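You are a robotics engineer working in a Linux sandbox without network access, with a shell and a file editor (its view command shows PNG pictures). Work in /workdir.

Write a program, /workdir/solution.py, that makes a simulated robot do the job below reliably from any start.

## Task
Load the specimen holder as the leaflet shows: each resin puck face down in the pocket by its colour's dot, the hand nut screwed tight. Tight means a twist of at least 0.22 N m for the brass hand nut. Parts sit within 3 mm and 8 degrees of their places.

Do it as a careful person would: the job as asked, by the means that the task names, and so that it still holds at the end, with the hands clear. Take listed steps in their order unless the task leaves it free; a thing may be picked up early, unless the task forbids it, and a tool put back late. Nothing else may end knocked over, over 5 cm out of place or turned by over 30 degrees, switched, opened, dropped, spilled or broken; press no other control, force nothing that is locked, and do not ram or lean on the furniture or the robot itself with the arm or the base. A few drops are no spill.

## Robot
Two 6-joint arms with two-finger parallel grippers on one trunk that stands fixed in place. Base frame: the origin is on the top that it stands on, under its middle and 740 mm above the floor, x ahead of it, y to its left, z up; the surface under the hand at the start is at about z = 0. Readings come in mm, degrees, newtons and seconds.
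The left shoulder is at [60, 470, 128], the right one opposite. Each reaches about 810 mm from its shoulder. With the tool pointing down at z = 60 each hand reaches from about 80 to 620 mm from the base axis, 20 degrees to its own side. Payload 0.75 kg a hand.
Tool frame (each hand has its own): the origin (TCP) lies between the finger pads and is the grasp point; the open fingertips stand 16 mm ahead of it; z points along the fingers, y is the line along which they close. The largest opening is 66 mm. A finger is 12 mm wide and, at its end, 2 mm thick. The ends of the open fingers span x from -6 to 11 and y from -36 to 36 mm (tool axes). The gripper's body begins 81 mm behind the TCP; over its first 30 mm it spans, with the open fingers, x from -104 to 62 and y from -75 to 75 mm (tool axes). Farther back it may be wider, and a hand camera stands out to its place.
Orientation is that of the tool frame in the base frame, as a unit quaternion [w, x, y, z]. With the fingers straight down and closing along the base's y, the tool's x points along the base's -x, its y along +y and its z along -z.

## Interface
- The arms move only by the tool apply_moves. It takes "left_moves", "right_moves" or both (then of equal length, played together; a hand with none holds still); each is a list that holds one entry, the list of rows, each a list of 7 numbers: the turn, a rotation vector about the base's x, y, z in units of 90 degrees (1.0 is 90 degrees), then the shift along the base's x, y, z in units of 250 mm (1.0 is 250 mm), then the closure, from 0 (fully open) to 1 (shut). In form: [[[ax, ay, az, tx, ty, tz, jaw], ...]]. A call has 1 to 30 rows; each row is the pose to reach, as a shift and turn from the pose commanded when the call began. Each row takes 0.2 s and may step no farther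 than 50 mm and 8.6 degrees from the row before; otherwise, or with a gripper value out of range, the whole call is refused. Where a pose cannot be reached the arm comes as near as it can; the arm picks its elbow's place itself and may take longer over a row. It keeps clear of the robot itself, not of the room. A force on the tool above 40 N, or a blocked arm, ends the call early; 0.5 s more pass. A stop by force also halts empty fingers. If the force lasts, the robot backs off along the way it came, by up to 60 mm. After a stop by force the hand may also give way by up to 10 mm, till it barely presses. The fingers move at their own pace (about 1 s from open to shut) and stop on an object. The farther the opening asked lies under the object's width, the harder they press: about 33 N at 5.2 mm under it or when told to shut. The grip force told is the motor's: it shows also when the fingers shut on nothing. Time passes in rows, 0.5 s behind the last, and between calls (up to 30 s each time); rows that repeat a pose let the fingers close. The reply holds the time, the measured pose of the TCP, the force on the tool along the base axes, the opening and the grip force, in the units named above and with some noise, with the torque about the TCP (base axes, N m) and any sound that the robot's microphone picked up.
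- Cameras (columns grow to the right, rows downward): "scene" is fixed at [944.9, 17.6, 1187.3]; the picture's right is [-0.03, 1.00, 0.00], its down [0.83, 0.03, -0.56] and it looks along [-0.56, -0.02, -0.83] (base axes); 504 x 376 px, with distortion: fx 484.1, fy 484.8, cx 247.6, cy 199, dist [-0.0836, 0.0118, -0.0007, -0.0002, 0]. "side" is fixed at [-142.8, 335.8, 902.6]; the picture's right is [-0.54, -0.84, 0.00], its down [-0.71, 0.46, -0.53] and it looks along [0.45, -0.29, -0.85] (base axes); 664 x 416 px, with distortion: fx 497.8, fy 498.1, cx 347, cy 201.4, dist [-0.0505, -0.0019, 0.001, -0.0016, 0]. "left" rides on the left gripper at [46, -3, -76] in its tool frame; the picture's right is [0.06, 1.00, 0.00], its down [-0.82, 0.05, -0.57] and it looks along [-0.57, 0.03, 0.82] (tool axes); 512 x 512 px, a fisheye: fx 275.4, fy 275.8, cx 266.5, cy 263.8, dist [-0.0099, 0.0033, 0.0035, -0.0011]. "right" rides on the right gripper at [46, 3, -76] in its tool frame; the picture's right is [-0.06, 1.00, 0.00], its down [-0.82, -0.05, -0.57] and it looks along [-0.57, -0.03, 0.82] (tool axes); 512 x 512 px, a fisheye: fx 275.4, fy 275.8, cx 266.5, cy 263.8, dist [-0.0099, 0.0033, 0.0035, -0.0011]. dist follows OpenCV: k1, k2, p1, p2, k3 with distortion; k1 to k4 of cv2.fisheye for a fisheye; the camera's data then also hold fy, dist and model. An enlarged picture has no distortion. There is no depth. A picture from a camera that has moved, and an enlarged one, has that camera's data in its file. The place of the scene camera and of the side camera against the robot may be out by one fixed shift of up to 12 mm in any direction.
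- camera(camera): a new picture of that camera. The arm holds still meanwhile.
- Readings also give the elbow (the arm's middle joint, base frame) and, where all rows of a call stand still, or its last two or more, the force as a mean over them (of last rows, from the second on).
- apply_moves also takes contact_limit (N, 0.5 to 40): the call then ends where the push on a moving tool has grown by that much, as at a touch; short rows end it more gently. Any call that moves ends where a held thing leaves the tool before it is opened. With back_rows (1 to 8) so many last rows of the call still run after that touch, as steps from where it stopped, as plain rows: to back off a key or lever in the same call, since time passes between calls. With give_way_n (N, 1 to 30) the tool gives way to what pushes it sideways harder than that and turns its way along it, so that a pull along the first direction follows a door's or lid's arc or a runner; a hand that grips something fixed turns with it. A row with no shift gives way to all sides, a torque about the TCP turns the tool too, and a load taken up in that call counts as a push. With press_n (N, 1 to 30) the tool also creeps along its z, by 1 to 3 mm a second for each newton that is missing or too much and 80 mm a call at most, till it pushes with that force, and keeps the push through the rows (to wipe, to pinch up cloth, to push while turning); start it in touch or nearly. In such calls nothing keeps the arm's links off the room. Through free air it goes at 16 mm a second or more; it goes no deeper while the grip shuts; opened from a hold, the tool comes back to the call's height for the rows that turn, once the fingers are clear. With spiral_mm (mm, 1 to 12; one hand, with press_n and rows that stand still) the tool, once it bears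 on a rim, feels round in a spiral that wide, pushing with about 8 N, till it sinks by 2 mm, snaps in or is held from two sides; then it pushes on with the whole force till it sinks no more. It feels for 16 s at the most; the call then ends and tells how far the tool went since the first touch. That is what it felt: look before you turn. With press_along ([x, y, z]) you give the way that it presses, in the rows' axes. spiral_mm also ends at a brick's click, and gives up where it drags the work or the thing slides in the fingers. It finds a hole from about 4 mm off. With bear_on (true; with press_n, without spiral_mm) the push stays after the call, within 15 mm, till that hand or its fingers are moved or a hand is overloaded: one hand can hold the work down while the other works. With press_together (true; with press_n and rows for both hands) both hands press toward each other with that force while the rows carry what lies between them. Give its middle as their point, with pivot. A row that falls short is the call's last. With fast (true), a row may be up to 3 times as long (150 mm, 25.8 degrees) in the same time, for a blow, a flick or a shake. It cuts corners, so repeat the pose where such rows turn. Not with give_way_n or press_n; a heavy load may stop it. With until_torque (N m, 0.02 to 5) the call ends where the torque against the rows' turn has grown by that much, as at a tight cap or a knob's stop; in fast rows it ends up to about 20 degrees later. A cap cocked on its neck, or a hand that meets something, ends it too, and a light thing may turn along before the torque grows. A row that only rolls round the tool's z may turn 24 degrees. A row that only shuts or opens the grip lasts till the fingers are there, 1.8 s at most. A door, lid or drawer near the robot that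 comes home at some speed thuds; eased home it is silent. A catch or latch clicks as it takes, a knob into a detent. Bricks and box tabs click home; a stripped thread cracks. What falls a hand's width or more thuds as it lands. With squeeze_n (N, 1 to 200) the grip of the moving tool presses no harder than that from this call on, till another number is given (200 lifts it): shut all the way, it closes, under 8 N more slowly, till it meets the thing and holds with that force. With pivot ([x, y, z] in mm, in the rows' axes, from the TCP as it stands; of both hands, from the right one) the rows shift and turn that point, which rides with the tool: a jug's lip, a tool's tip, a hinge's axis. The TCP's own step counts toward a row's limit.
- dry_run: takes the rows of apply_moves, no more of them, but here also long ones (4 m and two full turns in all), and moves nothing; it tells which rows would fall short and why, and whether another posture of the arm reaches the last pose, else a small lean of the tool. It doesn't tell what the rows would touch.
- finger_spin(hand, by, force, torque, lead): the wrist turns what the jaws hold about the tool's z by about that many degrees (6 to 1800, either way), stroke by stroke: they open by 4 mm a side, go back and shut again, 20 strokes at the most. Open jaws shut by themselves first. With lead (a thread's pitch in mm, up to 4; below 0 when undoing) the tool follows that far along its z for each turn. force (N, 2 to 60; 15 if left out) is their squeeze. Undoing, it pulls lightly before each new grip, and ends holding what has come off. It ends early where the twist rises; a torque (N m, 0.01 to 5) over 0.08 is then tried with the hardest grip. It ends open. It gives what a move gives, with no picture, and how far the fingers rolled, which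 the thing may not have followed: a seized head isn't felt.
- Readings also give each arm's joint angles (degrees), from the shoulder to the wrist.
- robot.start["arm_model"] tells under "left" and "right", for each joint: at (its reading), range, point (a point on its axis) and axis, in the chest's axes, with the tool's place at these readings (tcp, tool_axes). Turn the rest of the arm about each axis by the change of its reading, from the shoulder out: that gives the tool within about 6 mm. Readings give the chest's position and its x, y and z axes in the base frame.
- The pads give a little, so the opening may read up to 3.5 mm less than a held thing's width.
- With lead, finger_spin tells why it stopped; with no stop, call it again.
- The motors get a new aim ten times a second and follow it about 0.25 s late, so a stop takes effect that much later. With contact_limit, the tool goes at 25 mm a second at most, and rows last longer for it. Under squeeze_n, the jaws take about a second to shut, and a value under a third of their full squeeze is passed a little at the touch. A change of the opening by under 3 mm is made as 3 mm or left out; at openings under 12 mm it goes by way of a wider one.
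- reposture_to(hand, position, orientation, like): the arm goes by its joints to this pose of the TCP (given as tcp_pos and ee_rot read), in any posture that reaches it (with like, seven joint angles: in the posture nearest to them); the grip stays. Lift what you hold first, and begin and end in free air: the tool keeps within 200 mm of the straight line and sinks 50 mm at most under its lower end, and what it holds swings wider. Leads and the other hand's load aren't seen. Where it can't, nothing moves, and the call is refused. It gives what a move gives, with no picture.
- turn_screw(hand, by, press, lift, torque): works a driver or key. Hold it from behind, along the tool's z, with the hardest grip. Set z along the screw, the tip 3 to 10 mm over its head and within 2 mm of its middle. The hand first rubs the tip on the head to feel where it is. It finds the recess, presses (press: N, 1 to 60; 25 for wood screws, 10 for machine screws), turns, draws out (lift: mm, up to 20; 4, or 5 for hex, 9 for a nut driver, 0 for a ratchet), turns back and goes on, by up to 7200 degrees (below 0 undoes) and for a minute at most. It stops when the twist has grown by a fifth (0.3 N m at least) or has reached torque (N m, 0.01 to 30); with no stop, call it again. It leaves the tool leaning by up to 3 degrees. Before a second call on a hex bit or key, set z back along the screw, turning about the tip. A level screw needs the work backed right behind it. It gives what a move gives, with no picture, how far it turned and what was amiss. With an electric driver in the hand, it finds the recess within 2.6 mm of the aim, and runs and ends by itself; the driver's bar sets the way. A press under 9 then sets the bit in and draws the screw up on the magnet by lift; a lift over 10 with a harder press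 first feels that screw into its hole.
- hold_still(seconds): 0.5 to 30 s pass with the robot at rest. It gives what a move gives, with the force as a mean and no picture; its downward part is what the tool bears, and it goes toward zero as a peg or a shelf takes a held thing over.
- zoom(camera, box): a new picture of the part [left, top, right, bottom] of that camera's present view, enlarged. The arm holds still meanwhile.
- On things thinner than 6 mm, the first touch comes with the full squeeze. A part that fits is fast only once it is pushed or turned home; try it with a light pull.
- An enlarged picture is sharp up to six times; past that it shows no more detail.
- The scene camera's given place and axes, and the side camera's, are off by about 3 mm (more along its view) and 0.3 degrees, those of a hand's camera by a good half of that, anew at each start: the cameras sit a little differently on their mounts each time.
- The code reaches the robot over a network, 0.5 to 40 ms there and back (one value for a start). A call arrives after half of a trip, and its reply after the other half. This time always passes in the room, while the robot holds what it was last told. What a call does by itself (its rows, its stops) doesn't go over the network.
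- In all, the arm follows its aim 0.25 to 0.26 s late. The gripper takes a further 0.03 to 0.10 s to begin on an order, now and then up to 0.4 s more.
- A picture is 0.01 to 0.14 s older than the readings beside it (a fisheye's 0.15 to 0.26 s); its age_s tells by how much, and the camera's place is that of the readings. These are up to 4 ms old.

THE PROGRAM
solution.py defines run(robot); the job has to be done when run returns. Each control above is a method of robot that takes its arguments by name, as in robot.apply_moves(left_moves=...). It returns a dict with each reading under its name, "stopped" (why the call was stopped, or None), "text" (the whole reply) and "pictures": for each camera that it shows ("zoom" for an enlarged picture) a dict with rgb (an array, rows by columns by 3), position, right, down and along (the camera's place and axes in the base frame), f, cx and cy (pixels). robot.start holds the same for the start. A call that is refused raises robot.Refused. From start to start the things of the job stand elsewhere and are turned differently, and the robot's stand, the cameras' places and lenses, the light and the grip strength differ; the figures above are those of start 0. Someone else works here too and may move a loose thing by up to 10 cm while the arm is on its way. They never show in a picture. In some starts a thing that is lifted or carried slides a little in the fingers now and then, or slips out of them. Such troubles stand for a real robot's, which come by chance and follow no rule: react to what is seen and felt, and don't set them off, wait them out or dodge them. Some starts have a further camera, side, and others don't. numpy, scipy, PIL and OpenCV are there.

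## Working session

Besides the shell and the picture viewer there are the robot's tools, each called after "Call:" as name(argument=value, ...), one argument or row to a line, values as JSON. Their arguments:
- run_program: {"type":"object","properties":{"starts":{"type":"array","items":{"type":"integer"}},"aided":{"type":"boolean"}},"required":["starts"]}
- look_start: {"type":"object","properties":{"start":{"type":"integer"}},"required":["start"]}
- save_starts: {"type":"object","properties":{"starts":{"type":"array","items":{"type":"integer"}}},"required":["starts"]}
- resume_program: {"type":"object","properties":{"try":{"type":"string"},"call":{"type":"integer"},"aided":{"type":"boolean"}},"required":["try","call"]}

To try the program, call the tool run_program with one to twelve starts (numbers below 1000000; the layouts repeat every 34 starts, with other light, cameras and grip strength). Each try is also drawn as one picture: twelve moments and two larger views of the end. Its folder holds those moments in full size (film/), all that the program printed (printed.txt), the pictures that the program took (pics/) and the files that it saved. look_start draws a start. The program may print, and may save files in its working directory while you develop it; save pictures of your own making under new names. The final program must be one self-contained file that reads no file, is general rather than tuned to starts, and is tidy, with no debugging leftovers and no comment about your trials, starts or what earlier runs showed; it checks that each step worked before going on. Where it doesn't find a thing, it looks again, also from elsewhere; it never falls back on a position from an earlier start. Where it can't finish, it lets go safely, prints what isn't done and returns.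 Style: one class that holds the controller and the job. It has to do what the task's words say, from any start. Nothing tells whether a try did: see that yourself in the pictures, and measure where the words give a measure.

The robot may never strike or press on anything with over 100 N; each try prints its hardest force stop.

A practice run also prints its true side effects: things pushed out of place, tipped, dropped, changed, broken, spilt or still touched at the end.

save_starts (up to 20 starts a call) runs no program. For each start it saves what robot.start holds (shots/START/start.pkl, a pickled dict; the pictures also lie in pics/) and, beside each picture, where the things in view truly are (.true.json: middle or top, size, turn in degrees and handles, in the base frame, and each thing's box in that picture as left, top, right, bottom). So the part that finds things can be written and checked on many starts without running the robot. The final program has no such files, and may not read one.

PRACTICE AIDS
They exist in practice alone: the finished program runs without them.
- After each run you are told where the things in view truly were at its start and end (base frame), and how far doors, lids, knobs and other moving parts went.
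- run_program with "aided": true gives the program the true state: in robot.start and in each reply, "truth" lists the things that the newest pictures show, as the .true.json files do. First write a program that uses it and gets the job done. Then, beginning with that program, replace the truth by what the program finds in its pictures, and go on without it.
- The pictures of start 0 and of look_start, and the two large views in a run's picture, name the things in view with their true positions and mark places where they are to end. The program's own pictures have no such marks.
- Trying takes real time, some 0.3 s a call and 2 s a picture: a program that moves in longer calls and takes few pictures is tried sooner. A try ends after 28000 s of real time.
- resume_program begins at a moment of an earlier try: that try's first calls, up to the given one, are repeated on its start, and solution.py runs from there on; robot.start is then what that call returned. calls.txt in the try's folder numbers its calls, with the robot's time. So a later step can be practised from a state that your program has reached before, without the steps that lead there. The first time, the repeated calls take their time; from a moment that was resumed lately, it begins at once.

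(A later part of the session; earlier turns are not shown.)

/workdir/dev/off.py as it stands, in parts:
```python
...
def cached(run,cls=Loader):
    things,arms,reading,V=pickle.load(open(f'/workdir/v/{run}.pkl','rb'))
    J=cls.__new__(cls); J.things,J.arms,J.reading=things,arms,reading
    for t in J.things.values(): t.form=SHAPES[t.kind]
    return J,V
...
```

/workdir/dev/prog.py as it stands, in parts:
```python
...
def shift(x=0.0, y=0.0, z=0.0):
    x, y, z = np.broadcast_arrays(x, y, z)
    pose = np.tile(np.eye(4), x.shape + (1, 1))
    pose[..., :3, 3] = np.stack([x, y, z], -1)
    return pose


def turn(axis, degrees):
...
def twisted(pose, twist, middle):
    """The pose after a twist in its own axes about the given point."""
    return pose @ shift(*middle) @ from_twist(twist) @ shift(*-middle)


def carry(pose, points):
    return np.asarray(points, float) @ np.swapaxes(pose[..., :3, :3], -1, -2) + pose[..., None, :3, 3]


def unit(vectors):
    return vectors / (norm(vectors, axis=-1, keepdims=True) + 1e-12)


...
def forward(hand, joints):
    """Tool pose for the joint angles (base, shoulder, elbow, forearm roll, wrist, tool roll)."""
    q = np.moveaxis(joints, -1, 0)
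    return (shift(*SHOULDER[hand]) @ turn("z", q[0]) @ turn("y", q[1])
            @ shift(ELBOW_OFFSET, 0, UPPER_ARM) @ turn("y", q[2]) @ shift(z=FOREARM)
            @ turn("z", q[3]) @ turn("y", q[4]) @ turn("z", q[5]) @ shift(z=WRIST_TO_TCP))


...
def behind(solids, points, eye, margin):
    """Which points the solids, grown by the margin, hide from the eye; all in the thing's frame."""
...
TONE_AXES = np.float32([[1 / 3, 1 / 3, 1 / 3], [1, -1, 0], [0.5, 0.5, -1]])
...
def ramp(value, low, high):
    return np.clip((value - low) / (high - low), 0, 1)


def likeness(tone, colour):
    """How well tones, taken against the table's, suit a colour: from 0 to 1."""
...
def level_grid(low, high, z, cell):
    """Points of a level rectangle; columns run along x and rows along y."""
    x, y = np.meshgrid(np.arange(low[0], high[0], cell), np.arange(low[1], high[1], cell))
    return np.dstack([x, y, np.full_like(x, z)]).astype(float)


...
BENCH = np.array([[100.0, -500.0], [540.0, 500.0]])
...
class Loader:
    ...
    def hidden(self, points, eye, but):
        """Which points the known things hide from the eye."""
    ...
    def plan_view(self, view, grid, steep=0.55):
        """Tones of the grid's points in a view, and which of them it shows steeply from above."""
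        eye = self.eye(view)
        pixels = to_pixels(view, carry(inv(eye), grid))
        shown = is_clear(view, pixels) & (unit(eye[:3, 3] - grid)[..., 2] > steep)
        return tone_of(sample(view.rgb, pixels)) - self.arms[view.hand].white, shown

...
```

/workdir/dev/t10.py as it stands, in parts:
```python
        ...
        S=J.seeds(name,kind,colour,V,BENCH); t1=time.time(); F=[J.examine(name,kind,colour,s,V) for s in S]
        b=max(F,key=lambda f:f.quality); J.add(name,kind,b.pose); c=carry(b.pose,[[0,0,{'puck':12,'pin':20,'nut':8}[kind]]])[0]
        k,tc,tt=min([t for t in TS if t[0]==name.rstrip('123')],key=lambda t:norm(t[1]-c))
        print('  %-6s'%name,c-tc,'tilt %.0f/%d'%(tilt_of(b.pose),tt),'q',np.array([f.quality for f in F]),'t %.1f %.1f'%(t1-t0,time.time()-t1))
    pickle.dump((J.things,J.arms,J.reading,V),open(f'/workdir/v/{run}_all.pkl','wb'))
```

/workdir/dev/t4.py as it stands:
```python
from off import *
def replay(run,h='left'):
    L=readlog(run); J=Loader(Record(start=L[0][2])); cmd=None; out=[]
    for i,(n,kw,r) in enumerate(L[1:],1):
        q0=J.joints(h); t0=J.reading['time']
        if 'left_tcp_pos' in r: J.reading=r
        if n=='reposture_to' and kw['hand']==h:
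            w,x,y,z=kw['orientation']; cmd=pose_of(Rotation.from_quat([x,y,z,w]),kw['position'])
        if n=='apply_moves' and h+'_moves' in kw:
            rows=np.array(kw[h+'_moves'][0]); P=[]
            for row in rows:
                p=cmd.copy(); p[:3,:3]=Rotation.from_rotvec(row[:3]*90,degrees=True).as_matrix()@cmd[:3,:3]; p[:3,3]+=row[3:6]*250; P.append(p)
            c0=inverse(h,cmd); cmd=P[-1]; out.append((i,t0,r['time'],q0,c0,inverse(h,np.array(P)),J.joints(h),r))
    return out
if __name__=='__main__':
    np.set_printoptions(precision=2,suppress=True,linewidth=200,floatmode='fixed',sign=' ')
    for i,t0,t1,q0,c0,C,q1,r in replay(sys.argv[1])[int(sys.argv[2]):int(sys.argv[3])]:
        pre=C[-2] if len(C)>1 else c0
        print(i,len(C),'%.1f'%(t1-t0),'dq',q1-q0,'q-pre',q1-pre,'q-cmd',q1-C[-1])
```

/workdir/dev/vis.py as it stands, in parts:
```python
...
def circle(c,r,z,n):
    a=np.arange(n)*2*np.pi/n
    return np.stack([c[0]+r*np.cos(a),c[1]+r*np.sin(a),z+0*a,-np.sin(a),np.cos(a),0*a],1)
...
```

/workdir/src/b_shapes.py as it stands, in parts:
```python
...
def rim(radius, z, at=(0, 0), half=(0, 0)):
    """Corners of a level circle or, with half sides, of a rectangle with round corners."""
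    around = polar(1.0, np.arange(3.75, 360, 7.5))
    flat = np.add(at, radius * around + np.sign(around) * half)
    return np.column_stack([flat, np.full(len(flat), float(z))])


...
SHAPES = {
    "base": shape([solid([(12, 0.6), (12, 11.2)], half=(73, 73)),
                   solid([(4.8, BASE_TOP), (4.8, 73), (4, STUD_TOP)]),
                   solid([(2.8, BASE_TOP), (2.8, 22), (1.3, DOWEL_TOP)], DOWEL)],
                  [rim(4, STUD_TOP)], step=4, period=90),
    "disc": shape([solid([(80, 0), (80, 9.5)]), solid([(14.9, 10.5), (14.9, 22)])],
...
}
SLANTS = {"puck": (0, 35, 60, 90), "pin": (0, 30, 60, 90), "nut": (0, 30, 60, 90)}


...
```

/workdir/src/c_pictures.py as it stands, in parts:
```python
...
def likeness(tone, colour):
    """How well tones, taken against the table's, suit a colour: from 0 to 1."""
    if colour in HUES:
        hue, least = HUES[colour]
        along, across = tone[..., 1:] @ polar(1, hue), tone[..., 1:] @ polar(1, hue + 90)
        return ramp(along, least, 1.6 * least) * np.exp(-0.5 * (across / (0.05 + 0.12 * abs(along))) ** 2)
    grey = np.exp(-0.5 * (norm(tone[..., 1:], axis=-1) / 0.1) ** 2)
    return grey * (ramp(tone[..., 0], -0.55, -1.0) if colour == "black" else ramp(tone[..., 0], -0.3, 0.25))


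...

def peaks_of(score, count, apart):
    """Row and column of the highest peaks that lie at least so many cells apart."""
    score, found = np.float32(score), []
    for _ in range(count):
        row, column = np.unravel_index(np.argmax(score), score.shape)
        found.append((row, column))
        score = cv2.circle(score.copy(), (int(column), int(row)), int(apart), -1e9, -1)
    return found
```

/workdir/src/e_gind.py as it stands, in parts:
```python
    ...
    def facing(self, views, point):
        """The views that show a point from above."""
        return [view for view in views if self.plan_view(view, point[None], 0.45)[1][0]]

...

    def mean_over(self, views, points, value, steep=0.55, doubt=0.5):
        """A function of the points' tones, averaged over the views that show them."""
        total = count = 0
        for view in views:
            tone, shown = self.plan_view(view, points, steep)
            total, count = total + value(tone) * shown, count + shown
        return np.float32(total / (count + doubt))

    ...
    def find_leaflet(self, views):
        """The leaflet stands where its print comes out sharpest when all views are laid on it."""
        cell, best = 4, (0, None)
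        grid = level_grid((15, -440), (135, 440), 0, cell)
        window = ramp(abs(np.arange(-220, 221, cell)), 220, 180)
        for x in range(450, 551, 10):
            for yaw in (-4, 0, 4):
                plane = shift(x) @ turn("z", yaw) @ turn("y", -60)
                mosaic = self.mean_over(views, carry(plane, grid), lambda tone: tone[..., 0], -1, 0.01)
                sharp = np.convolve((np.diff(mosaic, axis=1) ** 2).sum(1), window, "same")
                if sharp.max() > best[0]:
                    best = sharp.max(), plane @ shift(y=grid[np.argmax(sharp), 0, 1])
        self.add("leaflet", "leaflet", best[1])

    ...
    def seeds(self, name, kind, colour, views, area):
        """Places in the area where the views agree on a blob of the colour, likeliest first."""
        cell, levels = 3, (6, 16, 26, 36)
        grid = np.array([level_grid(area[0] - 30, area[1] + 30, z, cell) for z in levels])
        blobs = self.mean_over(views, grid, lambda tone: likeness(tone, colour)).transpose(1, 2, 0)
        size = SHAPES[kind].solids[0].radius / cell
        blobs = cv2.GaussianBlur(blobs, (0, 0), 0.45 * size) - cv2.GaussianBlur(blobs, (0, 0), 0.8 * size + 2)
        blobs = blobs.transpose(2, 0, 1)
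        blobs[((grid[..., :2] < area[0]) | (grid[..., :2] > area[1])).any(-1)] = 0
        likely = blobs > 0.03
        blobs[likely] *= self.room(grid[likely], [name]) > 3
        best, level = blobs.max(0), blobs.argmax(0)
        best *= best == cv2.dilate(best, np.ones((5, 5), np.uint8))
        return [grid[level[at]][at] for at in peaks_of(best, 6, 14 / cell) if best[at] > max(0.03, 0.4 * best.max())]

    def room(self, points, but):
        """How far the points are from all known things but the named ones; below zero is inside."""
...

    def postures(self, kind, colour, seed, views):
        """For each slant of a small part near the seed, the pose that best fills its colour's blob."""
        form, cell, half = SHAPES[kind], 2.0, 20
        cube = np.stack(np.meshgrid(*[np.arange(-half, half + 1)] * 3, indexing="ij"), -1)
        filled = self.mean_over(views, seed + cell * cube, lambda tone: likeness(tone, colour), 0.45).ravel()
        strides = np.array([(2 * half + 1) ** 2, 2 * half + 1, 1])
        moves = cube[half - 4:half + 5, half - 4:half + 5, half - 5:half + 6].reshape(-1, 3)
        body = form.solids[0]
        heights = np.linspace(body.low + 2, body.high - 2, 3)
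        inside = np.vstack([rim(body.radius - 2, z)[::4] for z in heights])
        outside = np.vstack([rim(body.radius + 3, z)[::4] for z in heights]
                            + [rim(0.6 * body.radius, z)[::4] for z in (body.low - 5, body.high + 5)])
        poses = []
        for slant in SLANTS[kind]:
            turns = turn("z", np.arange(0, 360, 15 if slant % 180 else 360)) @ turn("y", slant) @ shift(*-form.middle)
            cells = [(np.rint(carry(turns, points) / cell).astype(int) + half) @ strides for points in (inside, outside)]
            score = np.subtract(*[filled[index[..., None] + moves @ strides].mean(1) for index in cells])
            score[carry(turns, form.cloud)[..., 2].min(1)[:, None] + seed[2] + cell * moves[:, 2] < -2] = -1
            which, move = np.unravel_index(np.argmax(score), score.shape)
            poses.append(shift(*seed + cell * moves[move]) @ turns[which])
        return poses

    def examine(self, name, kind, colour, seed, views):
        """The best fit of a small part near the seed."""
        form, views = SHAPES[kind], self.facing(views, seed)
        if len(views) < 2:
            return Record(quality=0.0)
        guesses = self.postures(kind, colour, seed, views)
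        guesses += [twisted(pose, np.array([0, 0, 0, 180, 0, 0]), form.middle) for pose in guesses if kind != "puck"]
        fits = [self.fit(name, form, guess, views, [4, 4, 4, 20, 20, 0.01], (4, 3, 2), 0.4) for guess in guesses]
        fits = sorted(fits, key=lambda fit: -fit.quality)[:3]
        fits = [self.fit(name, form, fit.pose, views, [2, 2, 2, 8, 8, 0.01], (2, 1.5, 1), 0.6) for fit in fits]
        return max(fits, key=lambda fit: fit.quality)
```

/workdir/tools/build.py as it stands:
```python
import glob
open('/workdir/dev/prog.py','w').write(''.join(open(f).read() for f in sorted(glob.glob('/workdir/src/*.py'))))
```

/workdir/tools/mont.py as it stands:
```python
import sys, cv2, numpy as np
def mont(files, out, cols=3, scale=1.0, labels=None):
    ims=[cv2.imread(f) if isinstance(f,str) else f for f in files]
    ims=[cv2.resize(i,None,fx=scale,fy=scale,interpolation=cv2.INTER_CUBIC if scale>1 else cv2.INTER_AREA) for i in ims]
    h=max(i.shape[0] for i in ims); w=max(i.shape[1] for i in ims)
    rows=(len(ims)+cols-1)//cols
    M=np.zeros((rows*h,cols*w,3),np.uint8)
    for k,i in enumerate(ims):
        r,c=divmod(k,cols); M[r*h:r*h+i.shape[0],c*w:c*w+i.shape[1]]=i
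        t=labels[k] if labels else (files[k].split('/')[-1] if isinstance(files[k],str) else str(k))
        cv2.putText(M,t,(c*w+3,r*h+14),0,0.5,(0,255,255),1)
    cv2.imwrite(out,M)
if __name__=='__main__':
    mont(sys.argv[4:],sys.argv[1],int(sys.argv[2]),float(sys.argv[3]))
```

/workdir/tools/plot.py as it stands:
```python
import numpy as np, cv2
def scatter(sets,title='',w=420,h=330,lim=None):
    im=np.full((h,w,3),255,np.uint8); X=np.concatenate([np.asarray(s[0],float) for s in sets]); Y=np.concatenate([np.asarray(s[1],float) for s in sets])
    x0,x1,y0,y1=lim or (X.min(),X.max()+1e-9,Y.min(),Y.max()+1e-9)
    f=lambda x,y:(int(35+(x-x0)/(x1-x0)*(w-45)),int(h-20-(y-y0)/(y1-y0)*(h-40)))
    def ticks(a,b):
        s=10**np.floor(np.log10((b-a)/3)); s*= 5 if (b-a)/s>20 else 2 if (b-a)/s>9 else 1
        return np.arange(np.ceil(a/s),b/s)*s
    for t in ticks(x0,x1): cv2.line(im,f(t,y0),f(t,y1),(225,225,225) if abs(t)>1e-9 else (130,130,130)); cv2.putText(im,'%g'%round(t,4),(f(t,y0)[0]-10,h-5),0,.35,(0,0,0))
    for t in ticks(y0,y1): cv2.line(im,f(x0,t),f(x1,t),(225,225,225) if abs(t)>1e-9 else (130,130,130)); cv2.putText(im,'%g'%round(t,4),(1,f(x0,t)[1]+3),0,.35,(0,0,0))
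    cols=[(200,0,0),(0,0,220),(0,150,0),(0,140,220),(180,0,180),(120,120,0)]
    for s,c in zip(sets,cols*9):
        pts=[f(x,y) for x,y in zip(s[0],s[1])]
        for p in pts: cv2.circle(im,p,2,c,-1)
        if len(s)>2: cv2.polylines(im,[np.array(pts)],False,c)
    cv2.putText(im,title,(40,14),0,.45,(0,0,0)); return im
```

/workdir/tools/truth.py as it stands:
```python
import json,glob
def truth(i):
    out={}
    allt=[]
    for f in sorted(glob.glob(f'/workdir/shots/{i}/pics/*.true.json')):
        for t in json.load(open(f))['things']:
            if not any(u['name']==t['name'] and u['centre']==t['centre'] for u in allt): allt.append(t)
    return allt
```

```bash
cd /workdir; python3 - <<'E'
p='/workdir/src/e_gind.py'; s=open(p).read()
i=s.index('    def postures(')
s=s[:i]+'''    def postures(self, kind, colour, seed, views):
        """Poses of a small part near the seed that fill its colour's blob, a few for each slant."""
        form, cell, half = SHAPES[kind], 2.0, 20
        cube = np.stack(np.meshgrid(*[np.arange(-half, half + 1)] * 3, indexing="ij"), -1)
        filled = self.mean_over(views, seed + cell * cube, lambda tone: likeness(tone, colour), 0.45).ravel()
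        strides = np.array([(2 * half + 1) ** 2, 2 * half + 1, 1])
        moves = cube[half - 4:half + 5, half - 4:half + 5, half - 5:half + 6].reshape(-1, 3)
        inside, outside = lining(form, -2), lining(form, 3)
        poses = []
        for slant, span, count in POSTURES[kind]:
            turns = turn("z", np.arange(0, span, 15)) @ turn("y", slant) @ shift(*-form.middle)
            cells = [(np.rint(carry(turns, points) / cell).astype(int) + half) @ strides for points in (inside, outside)]
            score = np.subtract(*[filled[index[..., None] + moves @ strides].mean(1) for index in cells])
            score[carry(turns, form.cloud)[..., 2].min(1)[:, None] + seed[2] + cell * moves[:, 2] < -2] = -1
            for part in np.array_split(np.arange(len(turns)), count):
                which, move = np.unravel_index(np.argmax(score[part]), score[part].shape)
                poses.append(shift(*seed + cell * moves[move]) @ turns[part[which]])
        return poses

    def merit(self, name, kind, colour, found, views):
        """How well a fitted small part agrees with the edges and colours seen and with the other things."""
        core = carry(found.pose, lining(SHAPES[kind], -3))
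        tint = self.mean_over(views, core, lambda tone: likeness(tone, colour), 0.45, 0.01).mean()
        overlap = np.mean((self.room(core, [name]) < -1) | (core[:, 2] < -1))
        if kind == "pin":
            spigot = carry(found.pose, rim(1, 2)[::12])
            spigot = spigot[self.room(spigot, [name]) > 0]
            overlap += self.mean_over(views, spigot, lambda tone: likeness(tone, colour), 0.45).sum() / 12
        return found.quality * ramp(tint, 0.1, 0.55) - overlap

    def examine(self, name, kind, colour, seed, views):
        """The best fit of a small part near the seed, with its merit."""
        form, views = SHAPES[kind], self.facing(views, seed)
        if len(views) < 2:
            return Record(merit=0.0)
        fits = [Record(pose=pose) for pose in self.postures(kind, colour, seed, views)]
        if kind != "puck":
            fits += [Record(pose=flipped(form, fit.pose)) for fit in fits]
        for keep, spread, reaches in ((3, 4, (4, 2.5)), (1, 2, (2.5, 2, 1.5, 1))):
            fits = [self.fit(name, form, fit.pose, views, spread * np.array([1, 1, 1, 5, 5, 0.01]), reaches, 0.6)
                    for fit in fits]
            for fit in fits:
                fit.merit = self.merit(name, kind, colour, fit, views)
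            fits = sorted(fits, key=lambda fit: -fit.merit)[:keep]
        return fits[0]
'''
s=s.replace("self.room(grid[likely], [name]) > 3","self.room(grid[likely], [name]) > 6")
open(p,'w').write(s)
p='/workdir/src/b_shapes.py'; s=open(p).read()
s=s.replace('''SLANTS = {"puck": (0, 35, 60, 90), "pin": (0, 30, 60, 90), "nut": (0, 30, 60, 90)}
''','''
# How a small part may rest: its slant, the span of headings, and how many of these are fitted.
POSTURES = {"puck": ((0, 1, 1), (45, 360, 4), (90, 180, 4)), "pin": ((0, 1, 1), (45, 360, 1), (90, 360, 1)),
            "nut": ((0, 1, 1), (30, 360, 1), (60, 360, 1), (90, 180, 1))}


def lining(form, offset):
    """Points that lie by the offset outside of a small part's main solid; below zero is inside."""
    body = form.solids[0]
    side = [rim(body.radius + offset, z)[::4] for z in np.linspace(body.low + 3, body.high - 3, 3)]
    return np.vstack(side + [rim(0.6 * body.radius, z)[::8] for z in (body.low - 1.5 * offset, body.high + 1.5 * offset)])


def flipped(form, pose):
    return twisted(pose, np.array([0, 0, 0, 180, 0, 0]), form.middle)
''')
open(p,'w').write(s)
p='/workdir/dev/t10.py'; s=open(p).read()
s=s.replace('f.quality','f.merit')
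open(p,'w').write(s)
E
(python3 dev/t10.py a 010_start{1,4,5,6,9,10} > v/o1.txt 2>&1 &  python3 dev/t10.py a 010_start{11,19,22,29,31} > v/o2.txt 2>&1; wait); cat v/o1.txt v/o2.txt | cut -c1-120 | grep -v "^  red\|  green.*/0"
```

```text
010_start1 t 1.5 0.5 [0, 1, 2, 3, 4, 5] leaf [ 2. -4.] boards [-0.72  0.58 -0.37] [-3.99  0.57 -0.81]
  yellow [ 1.05  0.81 -0.54] tilt 2/0 q [0.9  0.46 0.06 0.03] t 0.5 2.0
  blue   [-0.67  0.58 -0.89] tilt 92/90 q [0.78 0.2  0.21] t 0.5 1.5
  black  [ 1.86  0.63 -0.53] tilt 1/0 q [0.85 0.5  0.49 0.44 0.44 0.46] t 0.6 2.1
  white  [-2.39  0.47 -0.05] tilt 2/0 q [0.87 0.24 0.12 0.17 0.15 0.31] t 0.6 3.4
  nut    [-2.06  0.12 -1.  ] tilt 55/57 q [0.67 0.2  0.03] t 0.5 1.6
  pin1   [ 2.53  0.38 -0.55] tilt 1/0 q [0.67 0.95 0.92 0.28 0.08] t 0.5 2.5
  pin2   [ 2.25  0.6  -0.59] tilt 0/0 q [0.67 0.92 0.28 0.08] t 0.5 2.0
  pin3   [ 2.59  0.46 -1.16] tilt 1/0 q [0.67 0.28 0.08] t 0.5 1.5
010_start4 t 1.3 0.5 [0, 1, 2, 3, 4, 5] leaf [ 2. -6.] boards [-2.44  0.22 -0.59] [-5.62 -0.22 -0.31]
  yellow [ 0.34  1.34 -0.24] tilt 2/0 q [0.95 0.49 0.11] t 0.5 1.3
  green  [ 2.69  2.69 -3.37] tilt 91/90 q [0.9] t 0.5 0.4
  blue   [-1.16  0.87 -0.55] tilt 1/0 q [0.91 0.   0.19 0.04 0.02 0.31] t 0.5 2.9
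  black  [ 1.75  1.45 -0.31] tilt 1/0 q [0.52 0.89 0.43 0.39 0.41 0.  ] t 0.6 2.2
  white  [-2.35  0.29 -0.83] tilt 1/0 q [0.9  0.28 0.09 0.21 0.3  0.24] t 0.6 2.9
  nut    [-3.41  0.04  0.17] tilt 1/0 q [0.91 0.22] t 0.5 0.9
  pin1   [ 2.84  1.29 -0.98] tilt 0/0 q [0.69 0.9  0.66 0.08] t 0.5 2.1
  pin2   [ 3.56  0.75 -1.43] tilt 0/0 q [0.69 0.66 0.08] t 0.5 1.5
  pin3   [ 2.98  1.58 -2.37] tilt 1/2 q [0.66 0.07 0.08 0.07] t 0.5 2.0
010_start5 t 1.3 0.5 [0, 1, 2, 3, 4, 5] leaf [-2. -8.] boards [-4.64 -0.82 -0.04] [-5.41 -0.6  -0.37]
  yellow [0.58 0.03 0.71] tilt 3/0 q [0.89 0.52 0.07 0.08] t 0.5 1.6
  blue   [ 0.15  0.64 -0.36] tilt 91/90 q [0.86 0.   0.15 0.11 0.18 0.19] t 0.5 2.9
  black  [ 0.92 -0.22  0.39] tilt 2/0 q [ 0.87  0.55  0.47  0.44  0.32 -0.25] t 0.5 2.3
  white  [-2.31  0.46 -0.07] tilt 2/0 q [0.88 0.14 0.14 0.09 0.21 0.36] t 0.6 3.5
  nut    [-2.85  0.02  0.49] tilt 0/0 q [ 0.9   0.19 -0.01  0.1 ] t 0.5 2.0
  pin1   [ 0.8  -0.34 -0.31] tilt 1/0 q [ 0.89  0.85  0.75  0.75 -0.17] t 0.5 2.2
  pin2   [ 0.85 -0.26 -0.92] tilt 0/0 q [ 0.85  0.77  0.77 -0.17] t 0.5 1.7
  pin3   [ 0.66  0.01 -1.25] tilt 89/90 q [ 0.77  0.77 -0.17 -0.06] t 0.5 1.8
010_start6 t 1.2 0.5 [0, 1, 2, 3, 4, 5] leaf [5. 3.] boards [-2.81  3.94  1.33] [5.07 4.02 0.21]
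  yellow [-2.73 -2.11  0.11] tilt 2/0 q [0.87 0.49 0.05 0.08] t 0.5 1.7
  blue   [ 1.79 -0.27 -0.46] tilt 1/0 q [0.81 0.   0.12 0.12 0.  ] t 0.5 1.5
  black  [-4.06 -2.8   0.3 ] tilt 1/0 q [0.74 0.4  0.41 0.43 0.   0.  ] t 0.5 1.7
  white  [ 2.15 -1.52 -0.46] tilt 2/0 q [0.86 0.25 0.35 0.24] t 0.6 1.7
  nut    [1.9  1.78 1.06] tilt 31/53 q [0.49 0.24 0.17 0.09] t 0.5 2.1
  pin1   [-6.31  0.98  0.69] tilt 2/0 q [ 0.49  0.77  0.63  0.62 -0.03  0.16] t 0.5 2.5
  pin2   [-7.51 -2.27  0.05] tilt 89/90 q [ 0.49  0.63  0.62 -0.03  0.16  0.05] t 0.5 2.6
  pin3   [-7.29  1.59  0.58] tilt 3/0 q [ 0.49  0.47 -0.03  0.16  0.05  0.14] t 0.4 2.2
010_start9 t 1.1 0.5 [0, 1, 2, 3, 4, 5] leaf [5. 3.] boards [-2.62  1.05  0.04] [-0.73  1.91 -0.17]
  yellow [-1.08  0.03  0.16] tilt 2/0 q [0.91 0.6  0.09 0.06] t 0.5 1.7
  blue   [-0.37 -0.66 -1.02] tilt 1/0 q [ 0.89  0.    0.42  0.17  0.15 -0.03] t 0.5 2.3
  black  [-1.06 -0.05  0.11] tilt 2/0 q [0.9  0.36 0.48 0.37 0.48 0.  ] t 0.5 1.9
  white  [ 0.78 -0.7  -1.07] tilt 1/0 q [0.89 0.23 0.33] t 0.5 1.4
  nut    [ 2.73 -2.97  0.48] tilt 89/90 q [0.66 0.2  0.1 ] t 0.5 1.3
  pin1   [-0.34  0.35 -0.54] tilt 0/0 q [0.95 0.61 0.89 0.38 0.07 0.35] t 0.5 2.2
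  pin2   [-0.54  0.51 -0.67] tilt 1/0 q [0.62 0.89 0.38 0.07 0.35 0.11] t 0.5 2.1
  pin3   [-0.23  0.16 -0.71] tilt 1/0 q [0.62 0.38 0.07 0.35 0.11] t 0.5 1.8
010_start10 t 1.2 0.5 [0, 1, 2, 3, 4, 5] leaf [ 0.49 -7.67] boards [-0.55  2.5   0.47] [5.12 1.63 1.44]
  yellow [-2.75 -0.8  -0.96] tilt 1/0 q [0.93 0.46 0.11 0.08 0.06 0.06] t 0.4 2.5
  blue   [ 0.73 -1.98 -0.06] tilt 88/90 q [0.67 0.   0.15 0.05 0.08 0.  ] t 0.5 2.2
  black  [-3.17 -0.49 -0.54] tilt 1/0 q [0.82 0.41 0.5  0.   0.   0.  ] t 0.6 1.2
  white  [ 4.59 -2.08 -0.09] tilt 2/0 q [0.11 0.68 0.   0.3  0.19 0.22] t 0.5 2.7
  nut    [ 4.51  0.54 -0.54] tilt 1/0 q [0.86 0.04 0.14 0.08 0.25 0.  ] t 0.5 2.5
  pin1   [-2.59  1.32 -0.28] tilt 1/0 q [0.63 0.8  0.75 0.75 0.27] t 0.5 2.1
  pin2   [-3.49 -0.63 -0.74] tilt 91/90 q [0.63 0.75 0.75 0.27] t 0.5 1.7
  pin3   [-2.41  1.57 -1.7 ] tilt 1/0 q [0.63 0.27 0.22] t 0.6 1.3
010_start11 t 1.5 0.5 [0, 1, 2, 3, 4, 5] leaf [-3. -5.] boards [ 0.54 -5.16 -0.28] [-3.55 -4.88 -0.27]
  yellow [1.82 1.21 1.19] tilt 88/90 q [0.66 0.58 0.08 0.08] t 0.5 1.8
  blue   [-2.18  1.12  0.44] tilt 2/0 q [0.92 0.11 0.   0.18 0.02 0.12] t 0.5 2.5
  black  [1.4  0.06 1.26] tilt 2/0 q [0.83 0.59 0.34 0.   0.39 0.27] t 0.6 2.2
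  white  [-3.86  0.88  0.25] tilt 2/0 q [0.9  0.19 0.12 0.14 0.12 0.28] t 0.6 3.5
  nut    [-4.68 -4.5   0.47] tilt 89/90 q [ 0.75 -0.08  0.14  0.16 -0.  ] t 0.5 3.0
  pin1   [ 2.2  -0.76  0.39] tilt 2/0 q [ 0.9   0.58  0.54  0.3   0.05 -0.23] t 0.5 2.6
  pin2   [ 2.97 -0.73  0.75] tilt 4/0 q [ 0.58  0.54  0.3   0.05 -0.23  0.16] t 0.5 2.6
  pin3   [1.12 1.17 3.38] tilt 178/0 q [ 0.54  0.3   0.05 -0.23  0.21 -0.03] t 0.5 2.5
010_start19 t 1.2 0.5 [0, 1, 2, 3, 4, 5] leaf [4. 0.] boards [3.27 0.06 0.46] [3.42 1.24 0.15]
  yellow [ 0.57 -0.82 -0.07] tilt 2/0 q [0.89 0.45 0.08] t 0.5 1.3
  blue   [-0.37  0.21 -0.57] tilt 2/0 q [0.91 0.27 0.12] t 0.5 1.6
  black  [-0.1  -1.03 -0.4 ] tilt 1/0 q [ 0.84  0.46  0.32  0.4  -0.15 -0.04] t 0.6 2.9
  white  [264.01 526.7  -14.78] tilt 55/0 q [0.2  0.1  0.31 0.21 0.12 0.08] t 0.6 3.3
  nut    [-1.74 -0.56  1.72] tilt 138/55 q [ 0.54  0.11  0.09 -0.1 ] t 0.5 2.2
  pin1   [ 0.88 -0.55 -1.33] tilt 1/0 q [0.39 0.86 0.84 0.15 0.26 0.05] t 0.5 2.7
  pin2   [ 0.29 -0.03 -0.44] tilt 2/0 q [0.39 0.84 0.15 0.26 0.05] t 0.5 2.2
  pin3   [ 0.21 -0.35 -1.14] tilt 2/0 q [0.39 0.15 0.26 0.05] t 0.5 1.7
010_start22 t 1.3 0.5 [0, 1, 2, 3, 4, 5] leaf [ 2. -2.] boards [ 1.43 -0.07  0.4 ] [ 4.29 -0.25 -0.43]
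  yellow [ 0.37  0.14 -0.09] tilt 89/90 q [0.77 0.6  0.09] t 0.5 1.4
  blue   [ 0.21 -0.19 -0.55] tilt 2/0 q [ 0.85  0.    0.13  0.   -0.02] t 0.5 1.9
  black  [-1.5  -0.46  0.34] tilt 2/0 q [0.89 0.51 0.46 0.   0.28 0.36] t 0.6 2.2
  white  [ 0.44 -0.49  1.03] tilt 2/0 q [0.86 0.12 0.13 0.09] t 0.6 2.8
  nut    [ 0.58 -3.97  0.79] tilt 88/90 q [ 0.64 -0.02  0.19  0.05  0.07] t 0.5 2.5
  pin1   [-1.84  0.7  -0.21] tilt 1/0 q [ 0.66  0.9   0.95 -0.1  -0.04 -0.33] t 0.5 2.1
  pin2   [-1.77  0.51 -0.54] tilt 0/0 q [ 0.66  0.9  -0.1  -0.04 -0.33  0.01] t 0.5 2.4
  pin3   [-0.59  1.69 -0.65] tilt 2/0 q [ 0.66 -0.1  -0.04 -0.33  0.01] t 0.5 2.0
010_start29 t 1.2 0.5 [0, 1, 2, 3, 4, 5] leaf [ 3. -9.] boards [-1.91 -2.8  -0.44] [-4.55 -1.88 -0.73]
  yellow [ 0.83 -0.56 -0.06] tilt 2/0 q [0.9  0.5  0.11] t 0.5 1.4
  green  [ 2.66  0.39 -0.44] tilt 91/90 q [0.8] t 0.5 0.4
  blue   [-1.79  0.31 -0.05] tilt 1/0 q [0.91 0.   0.16 0.1 ] t 0.5 1.8
  black  [ 1.67 -0.48  0.04] tilt 2/0 q [0.48 0.92 0.57 0.35 0.32 0.  ] t 0.5 2.1
  white  [-3.26  1.34 -1.92] tilt 85/90 q [0.67 0.23 0.14 0.1  0.12 0.07] t 0.5 3.3
  nut    [-2.75  0.92 -0.91] tilt 1/0 q [ 0.84  0.24 -0.05  0.24  0.04] t 0.5 2.7
  pin1   [ 2.6   0.2  -0.29] tilt 0/0 q [0.71 0.92 0.44 0.02 0.84] t 0.5 2.0
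  pin2   [ 2.85  0.7  -3.42] tilt 89/90 q [0.71 0.44 0.02 0.84] t 0.5 1.6
  pin3   [ 3.37 -1.68 -0.71] tilt 4/4 q [0.71 0.02 0.46 0.33] t 0.5 1.8
010_start31 t 1.1 0.4 [0, 1, 2, 3, 4, 5] leaf [2. 6.] boards [-2.32  1.69  1.21] [6.   1.17 0.52]
  yellow [-2.33 -1.59  0.12] tilt 3/0 q [0.89 0.56 0.05] t 0.4 1.2
  blue   [ 2.12 -1.57 -1.08] tilt 91/90 q [0.83 0.   0.18] t 0.5 1.1
  black  [-3.42 -1.77  0.51] tilt 3/0 q [0.85 0.43 0.45 0.42 0.   0.28] t 0.5 1.6
  white  [ 4.37 -1.43 -0.3 ] tilt 1/0 q [0.86] t 0.5 0.5
  nut    [5.79 0.37 0.66] tilt 87/90 q [0.69 0.11 0.05 0.12] t 0.5 1.8
  pin1   [-4.85 -0.82 -0.25] tilt 1/0 q [ 0.77  0.83  0.82  0.21  0.11 -0.06] t 0.5 2.3
  pin2   [-5.44  1.1  -0.15] tilt 2/0 q [ 0.77  0.82  0.21  0.11 -0.06] t 0.5 1.9
  pin3   [-5.03  1.88 -0.78] tilt 1/0 q [ 0.77  0.21  0.11 -0.06] t 0.5 1.6
```

```bash
cd /workdir; cat > dev/t9.py <<'E'
from off import *
ims=[]
for run in ('010_start19_all','010_start10_all','010_start29_all'):
    J,V=cached(run)
    g=level_grid(BENCH[0]-30,BENCH[1]+30,26,2)
    rgb=np.dstack([J.mean_over(V,g,lambda t:t[...,k]) for k in range(3)])
    ims.append(np.uint8(np.clip(np.exp((rgb)@inv(TONE_AXES).T)*190,0,255))[...,::-1])
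    b=J.mean_over(V,g,lambda t:likeness(t,'white')); ims.append(cv2.cvtColor(np.uint8(b*255),cv2.COLOR_GRAY2BGR))
cv2.imwrite('/workdir/v/a.png',np.hstack(ims))
J,V=cached('010_start19_all'); mont([v.rgb[...,::-1] for v in V[12:16]],'/workdir/v/b.png',4,.7)
E
python3 dev/t9.py
```

```text
(no output)
```

View /workdir/v/a.png

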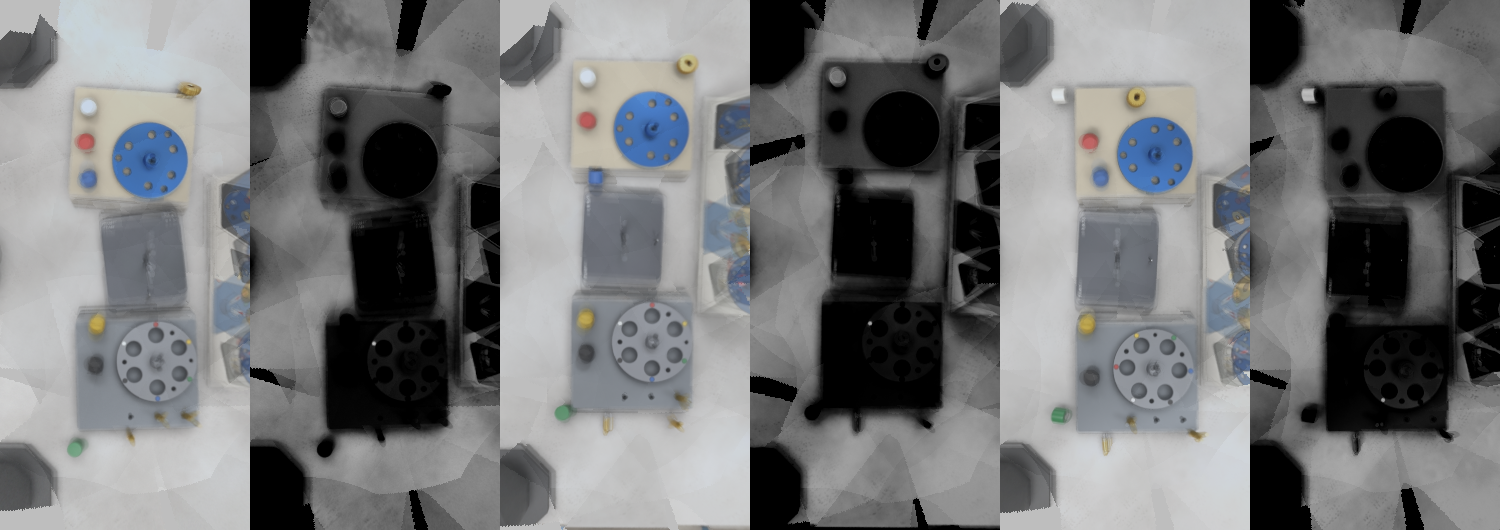

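View /workdir/v/b.png

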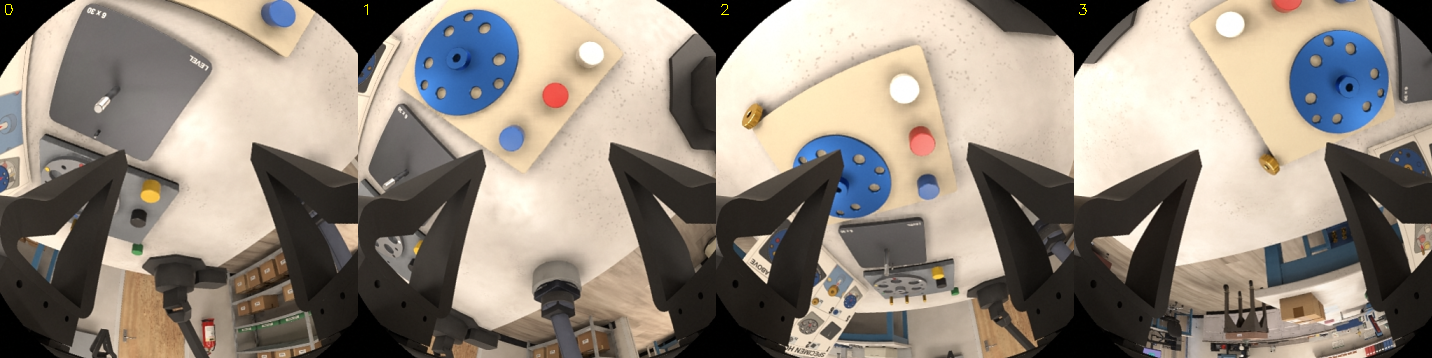

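```bash
cd /workdir; python3 - <<'E'
p='/workdir/src/c_pictures.py'; s=open(p).read()
s=s.replace('''    grey = np.exp(-0.5 * (norm(tone[..., 1:], axis=-1) / 0.1) ** 2)
''','''    grey = np.exp(-0.5 * (norm(np.maximum(tone[..., 1:], -0.4 * tone[..., 1:]), axis=-1) / 0.1) ** 2)
''')
s=s.replace('''def peaks_of(''','''def blob_map(image, radius):
    """By how much each spot of about this radius stands out above all that lies around it."""
    image = cv2.GaussianBlur(image, (0, 0), 0.35 * radius)
    half = int(radius + 4)
    ring = cv2.circle(np.zeros((2 * half + 1,) * 2, np.float32), (half, half), half, 1)
    mean, square = (cv2.filter2D(image ** power, -1, ring / ring.sum()) for power in (1, 2))
    return image - mean - 0.7 * np.sqrt(np.maximum(square - mean ** 2, 0))


def peaks_of(''')
open(p,'w').write(s)
p='/workdir/src/e_gind.py'; s=open(p).read()
a=s.index('        blobs = self.mean_over(views, grid'); b=s.index('        blobs[((grid')
s=s[:a]+'''        blobs = np.array([blob_map(level, SHAPES[kind].solids[0].radius / cell)
                          for level in self.mean_over(views, grid, lambda tone: likeness(tone, colour))])
'''+s[b:]
s=s.replace('steep=0.55, doubt=0.5','steep=0.55').replace('count + doubt','count + 0.05').replace(', -1, 0.01)',', -1)').replace(', 0.45, 0.01)',', 0.45)')
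s=s.replace('''            spigot = carry(found.pose, rim(1, 2)[::12])
            spigot = spigot[self.room(spigot, [name]) > 0]
            overlap += self.mean_over(views, spigot, lambda tone: likeness(tone, colour), 0.45).sum() / 12
''','''            tones, shown = self.tones_on(name, kind, found.pose, rim(3.9, 3.5)[::3], views)
            overlap += 0.3 * likeness(tones[shown], colour).sum() / (shown.sum() + 3)
''')
s=s.replace('''    def merit(''','''    def tones_on(self, name, kind, pose, points, views):
        """Tones of points on a thing's surface in each view, and which of them show there."""
        tones, shown = map(np.array, zip(*[self.plan_view(view, carry(pose, points), -1) for view in views]))
        for row, view in zip(shown, views):
            eye = self.eye(view)[:3, 3]
            row &= ~behind(SHAPES[kind].solids, points, carry(inv(pose), [eye])[0], -0.7)
            row &= ~self.hidden(carry(pose, points), eye, name)
        return tones, shown

    def face_evidence(self, name, pose, views):
        """Above zero where a puck's lower end shows the metal spot, or its upper end shows none."""
        evidence = 0.0
        for z, sense in ((0, 1), (PUCK_HEIGHT, -1)):
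            points = np.vstack([rim(3, z)[::4], rim(11, z)[::4]])
            for view, tones, shown in zip(views, *self.tones_on(name, "puck", pose, points, views)):
                facing = -sense * unit(carry(inv(pose), [self.eye(view)[:3, 3]])[0] - [0, 0, z])[2]
                spot, ring = (tone[ok] for tone, ok in zip(np.split(tones, 2), np.split(shown, 2)))
                if facing > 0.25 and min(len(spot), len(ring)) > 4:
                    contrast = norm(np.median(spot, axis=0) - np.median(ring, axis=0))
                    evidence += sense * facing ** 2 * (2 * ramp(contrast, 0.04, 0.14) - 1)
        return evidence

    def merit(''')
s=s.replace("((3, 4, (4, 2.5)), (1, 2, (2.5, 2, 1.5, 1)))","((3, 4, (4, 3, 2)), (1, 2, (2.5, 2, 1.5, 1)))")
s=s.replace('''        return fits[0]
''','''        if kind == "puck" and self.face_evidence(name, fits[0].pose, views) < 0:
            fits[0].pose = flipped(form, fits[0].pose)
        return fits[0]
''')
open(p,'w').write(s)
p='/workdir/dev/t10.py'; s=open(p).read()
s=s.replace("'t %.1f %.1f'%(t1-t0,time.time()-t1))\n    pickle","'t %.1f %.1f'%(t1-t0,time.time()-t1),'face %.1f'%J.face_evidence(name,b.pose,V) if kind=='puck' else '')\n    pickle")
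open(p,'w').write(s)
E
(python3 dev/t10.py a 010_start{1,4,5,6,9,10} > v/o1.txt 2>&1 &  python3 dev/t10.py a 010_start{11,19,22,29,31} > v/o2.txt 2>&1; wait); cat v/o1.txt v/o2.txt | cut -c1-120 | grep -v "^  red\|  green.*/0\|yellow.*/0\|blue.*/0\|^010" | sed 's/ t [0-9.]* [0-9.]*//'
```

```text
  blue   [-0.68  0.55 -1.03] tilt 92/90 q [0.79] face 1.2
  black  [ 1.88  0.62 -0.66] tilt 1/0 q [ 0.85  0.61  0.51  0.08 -0.01  0.09] face 3.7
  white  [-2.24  0.75  0.28] tilt 2/0 q [0.88 0.23] face 4.6
  nut    [-2.02 -0.06 -1.2 ] tilt 55/57 q [0.67 0.2  0.03 0.04] 
  pin1   [ 2.53  0.41 -0.52] tilt 1/0 q [0.85 0.95 0.92 0.09 0.33] 
  pin2   [ 2.24  0.59 -0.58] tilt 0/0 q [0.85 0.92 0.09 0.33] 
  pin3   [ 2.58  0.44 -1.12] tilt 1/0 q [0.85 0.09 0.33] 
  green  [ 2.7   2.68 -3.34] tilt 91/90 q [0.9] face 2.2
  black  [ 1.75  1.45 -0.31] tilt 1/0 q [0.89 0.65 0.5  0.06 0.1  0.  ] face 3.6
  white  [-2.35  0.29 -0.85] tilt 1/0 q [0.9  0.31] face 4.4
  nut    [-3.41  0.04  0.18] tilt 1/0 q [0.91 0.22] 
  pin1   [ 2.84  1.28 -0.97] tilt 0/0 q [0.89 0.9  0.89 0.08] 
  pin2   [ 3.55  0.74 -1.41] tilt 0/0 q [0.89 0.89 0.08] 
  pin3   [ 2.98  1.57 -2.3 ] tilt 1/2 q [0.89 0.08 0.09] 
  blue   [ 0.15  0.64 -0.36] tilt 91/90 q [0.86] face 1.2
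  black  [ 0.93 -0.22  0.39] tilt 2/0 q [ 0.87  0.48  0.62  0.05  0.04 -0.17] face 3.6
  white  [-2.31  0.46 -0.05] tilt 2/0 q [0.87] face 4.7
  nut    [-2.84  0.01  0.48] tilt 0/0 q [0.9  0.1  0.19 0.09] 
  pin1   [ 0.81 -0.37 -0.3 ] tilt 1/0 q [ 0.89  0.85  0.76 -0.17] 
  pin2   [ 0.85 -0.25 -0.92] tilt 0/0 q [ 0.85  0.79 -0.17] 
  pin3   [ 0.66  0.   -1.23] tilt 89/90 q [ 0.79 -0.17] 
  black  [-4.09 -2.82  0.2 ] tilt 1/0 q [ 0.74  0.61  0.47 -0.06  0.06 -0.07] face 4.1
  white  [ 2.15 -1.52 -0.44] tilt 2/0 q [0.86] face 4.6
  nut    [1.69 2.2  1.26] tilt 31/53 q [0.51 0.23 0.17 0.09] 
  pin1   [-6.33  0.97  0.72] tilt 2/0 q [0.67 0.77 0.63 0.06 0.15 0.12] 
  pin2   [-7.31  1.59  0.62] tilt 3/0 q [0.67 0.63 0.06 0.15 0.12] 
  pin3   [-7.52 -2.24  0.16] tilt 90/90 q [0.63 0.06 0.15 0.12 0.05] 
  black  [-1.06 -0.05  0.11] tilt 2/0 q [ 0.9   0.45  0.5   0.09  0.1  -0.02] face 3.6
  white  [ 0.8  -0.68 -1.03] tilt 1/0 q [0.89 0.37] face 4.6
  nut    [ 3.21 -3.45 -0.13] tilt 88/90 q [0.71 0.2  0.08] 
  pin1   [-0.28  0.3  -0.5 ] tilt 1/0 q [0.76 0.94 0.89 0.06 0.29] 
  pin2   [-0.54  0.51 -0.66] tilt 1/0 q [0.77 0.89 0.06 0.29] 
  pin3   [-0.25  0.13 -0.66] tilt 1/0 q [0.77 0.06 0.29] 
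  blue   [ 0.73 -1.97  0.07] tilt 88/90 q [0.67] face 0.9
  black  [-3.15 -0.47 -0.58] tilt 1/0 q [0.84 0.57 0.54 0.   0.   0.  ] face 3.5
  white  [ 4.58 -2.1  -0.14] tilt 2/0 q [0.86] face 4.2
  nut    [ 4.5   0.55 -0.53] tilt 1/0 q [0.86 0.17 0.08 0.25 0.04 0.  ] 
  pin1   [-2.43  1.55 -1.67] tilt 1/0 q [0.83 0.8  0.75 0.27] 
  pin2   [-2.56  1.31 -0.29] tilt 1/0 q [0.8  0.75 0.12 0.27] 
  pin3   [-3.49 -0.67 -0.66] tilt 91/90 q [ 0.75  0.12  0.27  0.09 -0.04] 
  yellow [1.68 1.19 0.87] tilt 92/90 q [0.69 0.57 0.08 0.08] face 1.2
  black  [1.4  0.05 1.23] tilt 2/0 q [0.83 0.67 0.05 0.13 0.42 0.  ] face 5.4
  white  [-3.85  0.89  0.29] tilt 2/0 q [0.9] face 4.4
  nut    [-4.71 -3.98  0.78] tilt 88/90 q [ 0.72 -0.02  0.14  0.15] 
  pin1   [ 2.1  -0.76  0.6 ] tilt 2/0 q [ 0.69  0.89  0.72  0.05 -0.06  0.3 ] 
  pin2   [1.3  0.7  0.94] tilt 1/0 q [ 0.69  0.72  0.05 -0.06  0.3 ] 
  pin3   [ 2.9  -0.73  0.89] tilt 4/0 q [ 0.69  0.05 -0.06  0.3 ] 
  black  [-0.1  -1.02 -0.38] tilt 1/0 q [ 0.83 -0.09 -0.02  0.45  0.12 -0.24] face 4.2
  white  [-0.72  0.68  0.08] tilt 1/0 q [0.87 0.22 0.33] face 4.7
  nut    [-2.48 -1.46  2.38] tilt 123/55 q [ 0.57  0.11  0.09 -0.1 ] 
  pin1   [ 0.87 -0.55 -1.32] tilt 1/0 q [0.61 0.86 0.84 0.18 0.05] 
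  pin2   [ 0.26 -0.04 -0.43] tilt 2/0 q [0.61 0.84 0.18 0.05] 
  pin3   [ 0.17 -0.25 -1.19] tilt 2/0 q [0.61 0.18 0.05] 
  yellow [ 0.39  0.15 -0.07] tilt 91/90 q [0.77 0.59 0.08 0.04 0.02] face 0.1
  black  [-1.51 -0.43  0.31] tilt 2/0 q [0.89 0.55 0.07 0.51 0.03 0.  ] face 3.7
  white  [ 0.44 -0.48  1.04] tilt 2/0 q [0.86] face 4.5
  nut    [ 1.04 -3.72  0.28] tilt 89/90 q [ 0.68  0.2  -0.06  0.05  0.07] 
  pin1   [-1.84  0.7  -0.19] tilt 1/0 q [ 0.89  0.83  0.95 -0.04  0.  ] 
  pin2   [-0.6   1.69 -0.63] tilt 2/0 q [ 0.89  0.83 -0.04  0.  ] 
  pin3   [-1.75  0.51 -0.81] tilt 0/0 q [ 0.83  0.07 -0.04  0.    0.17] 
  green  [ 2.66  0.39 -0.44] tilt 89/90 q [0.8] face 0.4
  black  [ 1.66 -0.49 -0.01] tilt 2/0 q [ 0.92  0.56  0.56 -0.04 -0.01  0.  ] face 3.8
  white  [-4.28  1.15 -2.79] tilt 84/90 q [0.65 0.12 0.06 0.13 0.29] face 0.2
  nut    [-2.61  0.98 -1.15] tilt 1/0 q [ 0.86  0.24  0.21  0.04 -0.05] 
  pin1   [ 2.59  0.19 -0.27] tilt 0/0 q [0.85 0.93 0.84 0.02] 
  pin2   [ 3.35 -1.69 -0.69] tilt 4/4 q [0.85 0.84 0.02] 
  pin3   [ 2.85  0.67 -3.32] tilt 89/90 q [0.84 0.02 0.23 0.  ] 
  blue   [ 2.15 -1.59 -1.07] tilt 91/90 q [0.83] face -0.5
  black  [-3.42 -1.77  0.51] tilt 3/0 q [ 0.85  0.44  0.03  0.38 -0.02  0.  ] face 3.6
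  white  [ 4.37 -1.43 -0.29] tilt 1/0 q [0.86] face 4.8
  nut    [5.92 0.51 0.88] tilt 88/90 q [0.7  0.11 0.05 0.11] 
  pin1   [-4.88 -0.8  -0.24] tilt 1/0 q [ 0.77  0.83  0.82  0.15 -0.08  0.08] 
  pin2   [-5.43  1.05 -0.11] tilt 2/0 q [ 0.77  0.82  0.15 -0.08  0.08] 
  pin3   [-5.05  1.88 -0.77] tilt 1/0 q [ 0.77  0.15 -0.08  0.08] 
```

```bash
cd /workdir; cat > dev/t6.py <<'E'
from t4 import *
from plot import scatter
ims=[]
for run in ('012_start33','012_start9'):
    R=replay(run)[2:]; F=np.array([r[7]['left_force'] for r in R]); dz=np.array([r[7]['left_tcp_pos'][2]-forward('left',r[5][-1])[2,3] for r in R]); k=np.arange(len(R))
    ims.append(scatter([(k,F[:,2],1),(k,dz,1),(k,F[:,0],1),(k,F[:,1],1)],run+' Fz blue, dz red, Fx green, Fy orange',1400,400))
cv2.imwrite('/workdir/v/a.png',np.vstack(ims))
print(R[5][7]['text'])
E
python3 dev/t6.py
```

```text
time: 19.1
left_tcp_pos: [299.0, -29.4, 105.9]
left_ee_rot: [-0.011, 0.501, 0.865, 0.006]
left_force: [3.9, -8.2, 2.3]
left_wrist_torque: [0.14, 0.08, -0.02]
left_opening: 66.0
left_gripper_force: 0.1
left_joint angles: [64.4, 46.8, 0.0, 40.3, 0.1, 94.5, 4.2]
left_elbow: [171.9, 236.0, 290.1]
right_tcp_pos: [270.4, -439.9, 250.4]
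right_ee_rot: [0.002, 0.0, 1.0, 0.002]
right_force: [1.6, 0.2, 0.3]
right_wrist_torque: [-0.03, 0.08, 0.02]
right_opening: 66.0
right_gripper_force: 0.1
right_joint angles: [8.0, -27.8, 0.0, 112.3, 0.2, 95.3, 8.0]
right_elbow: [-26.1, -482.0, 420.9]
left joints allow a turn about the tool's z of: [180.0, -170.0]
chest position: [0.1, -0.0, 128.1]
chest axes: [[1.0, 0.0, 0.0], [0.0, 1.0, 0.0], [0.0, 0.0, 1.0]]
```

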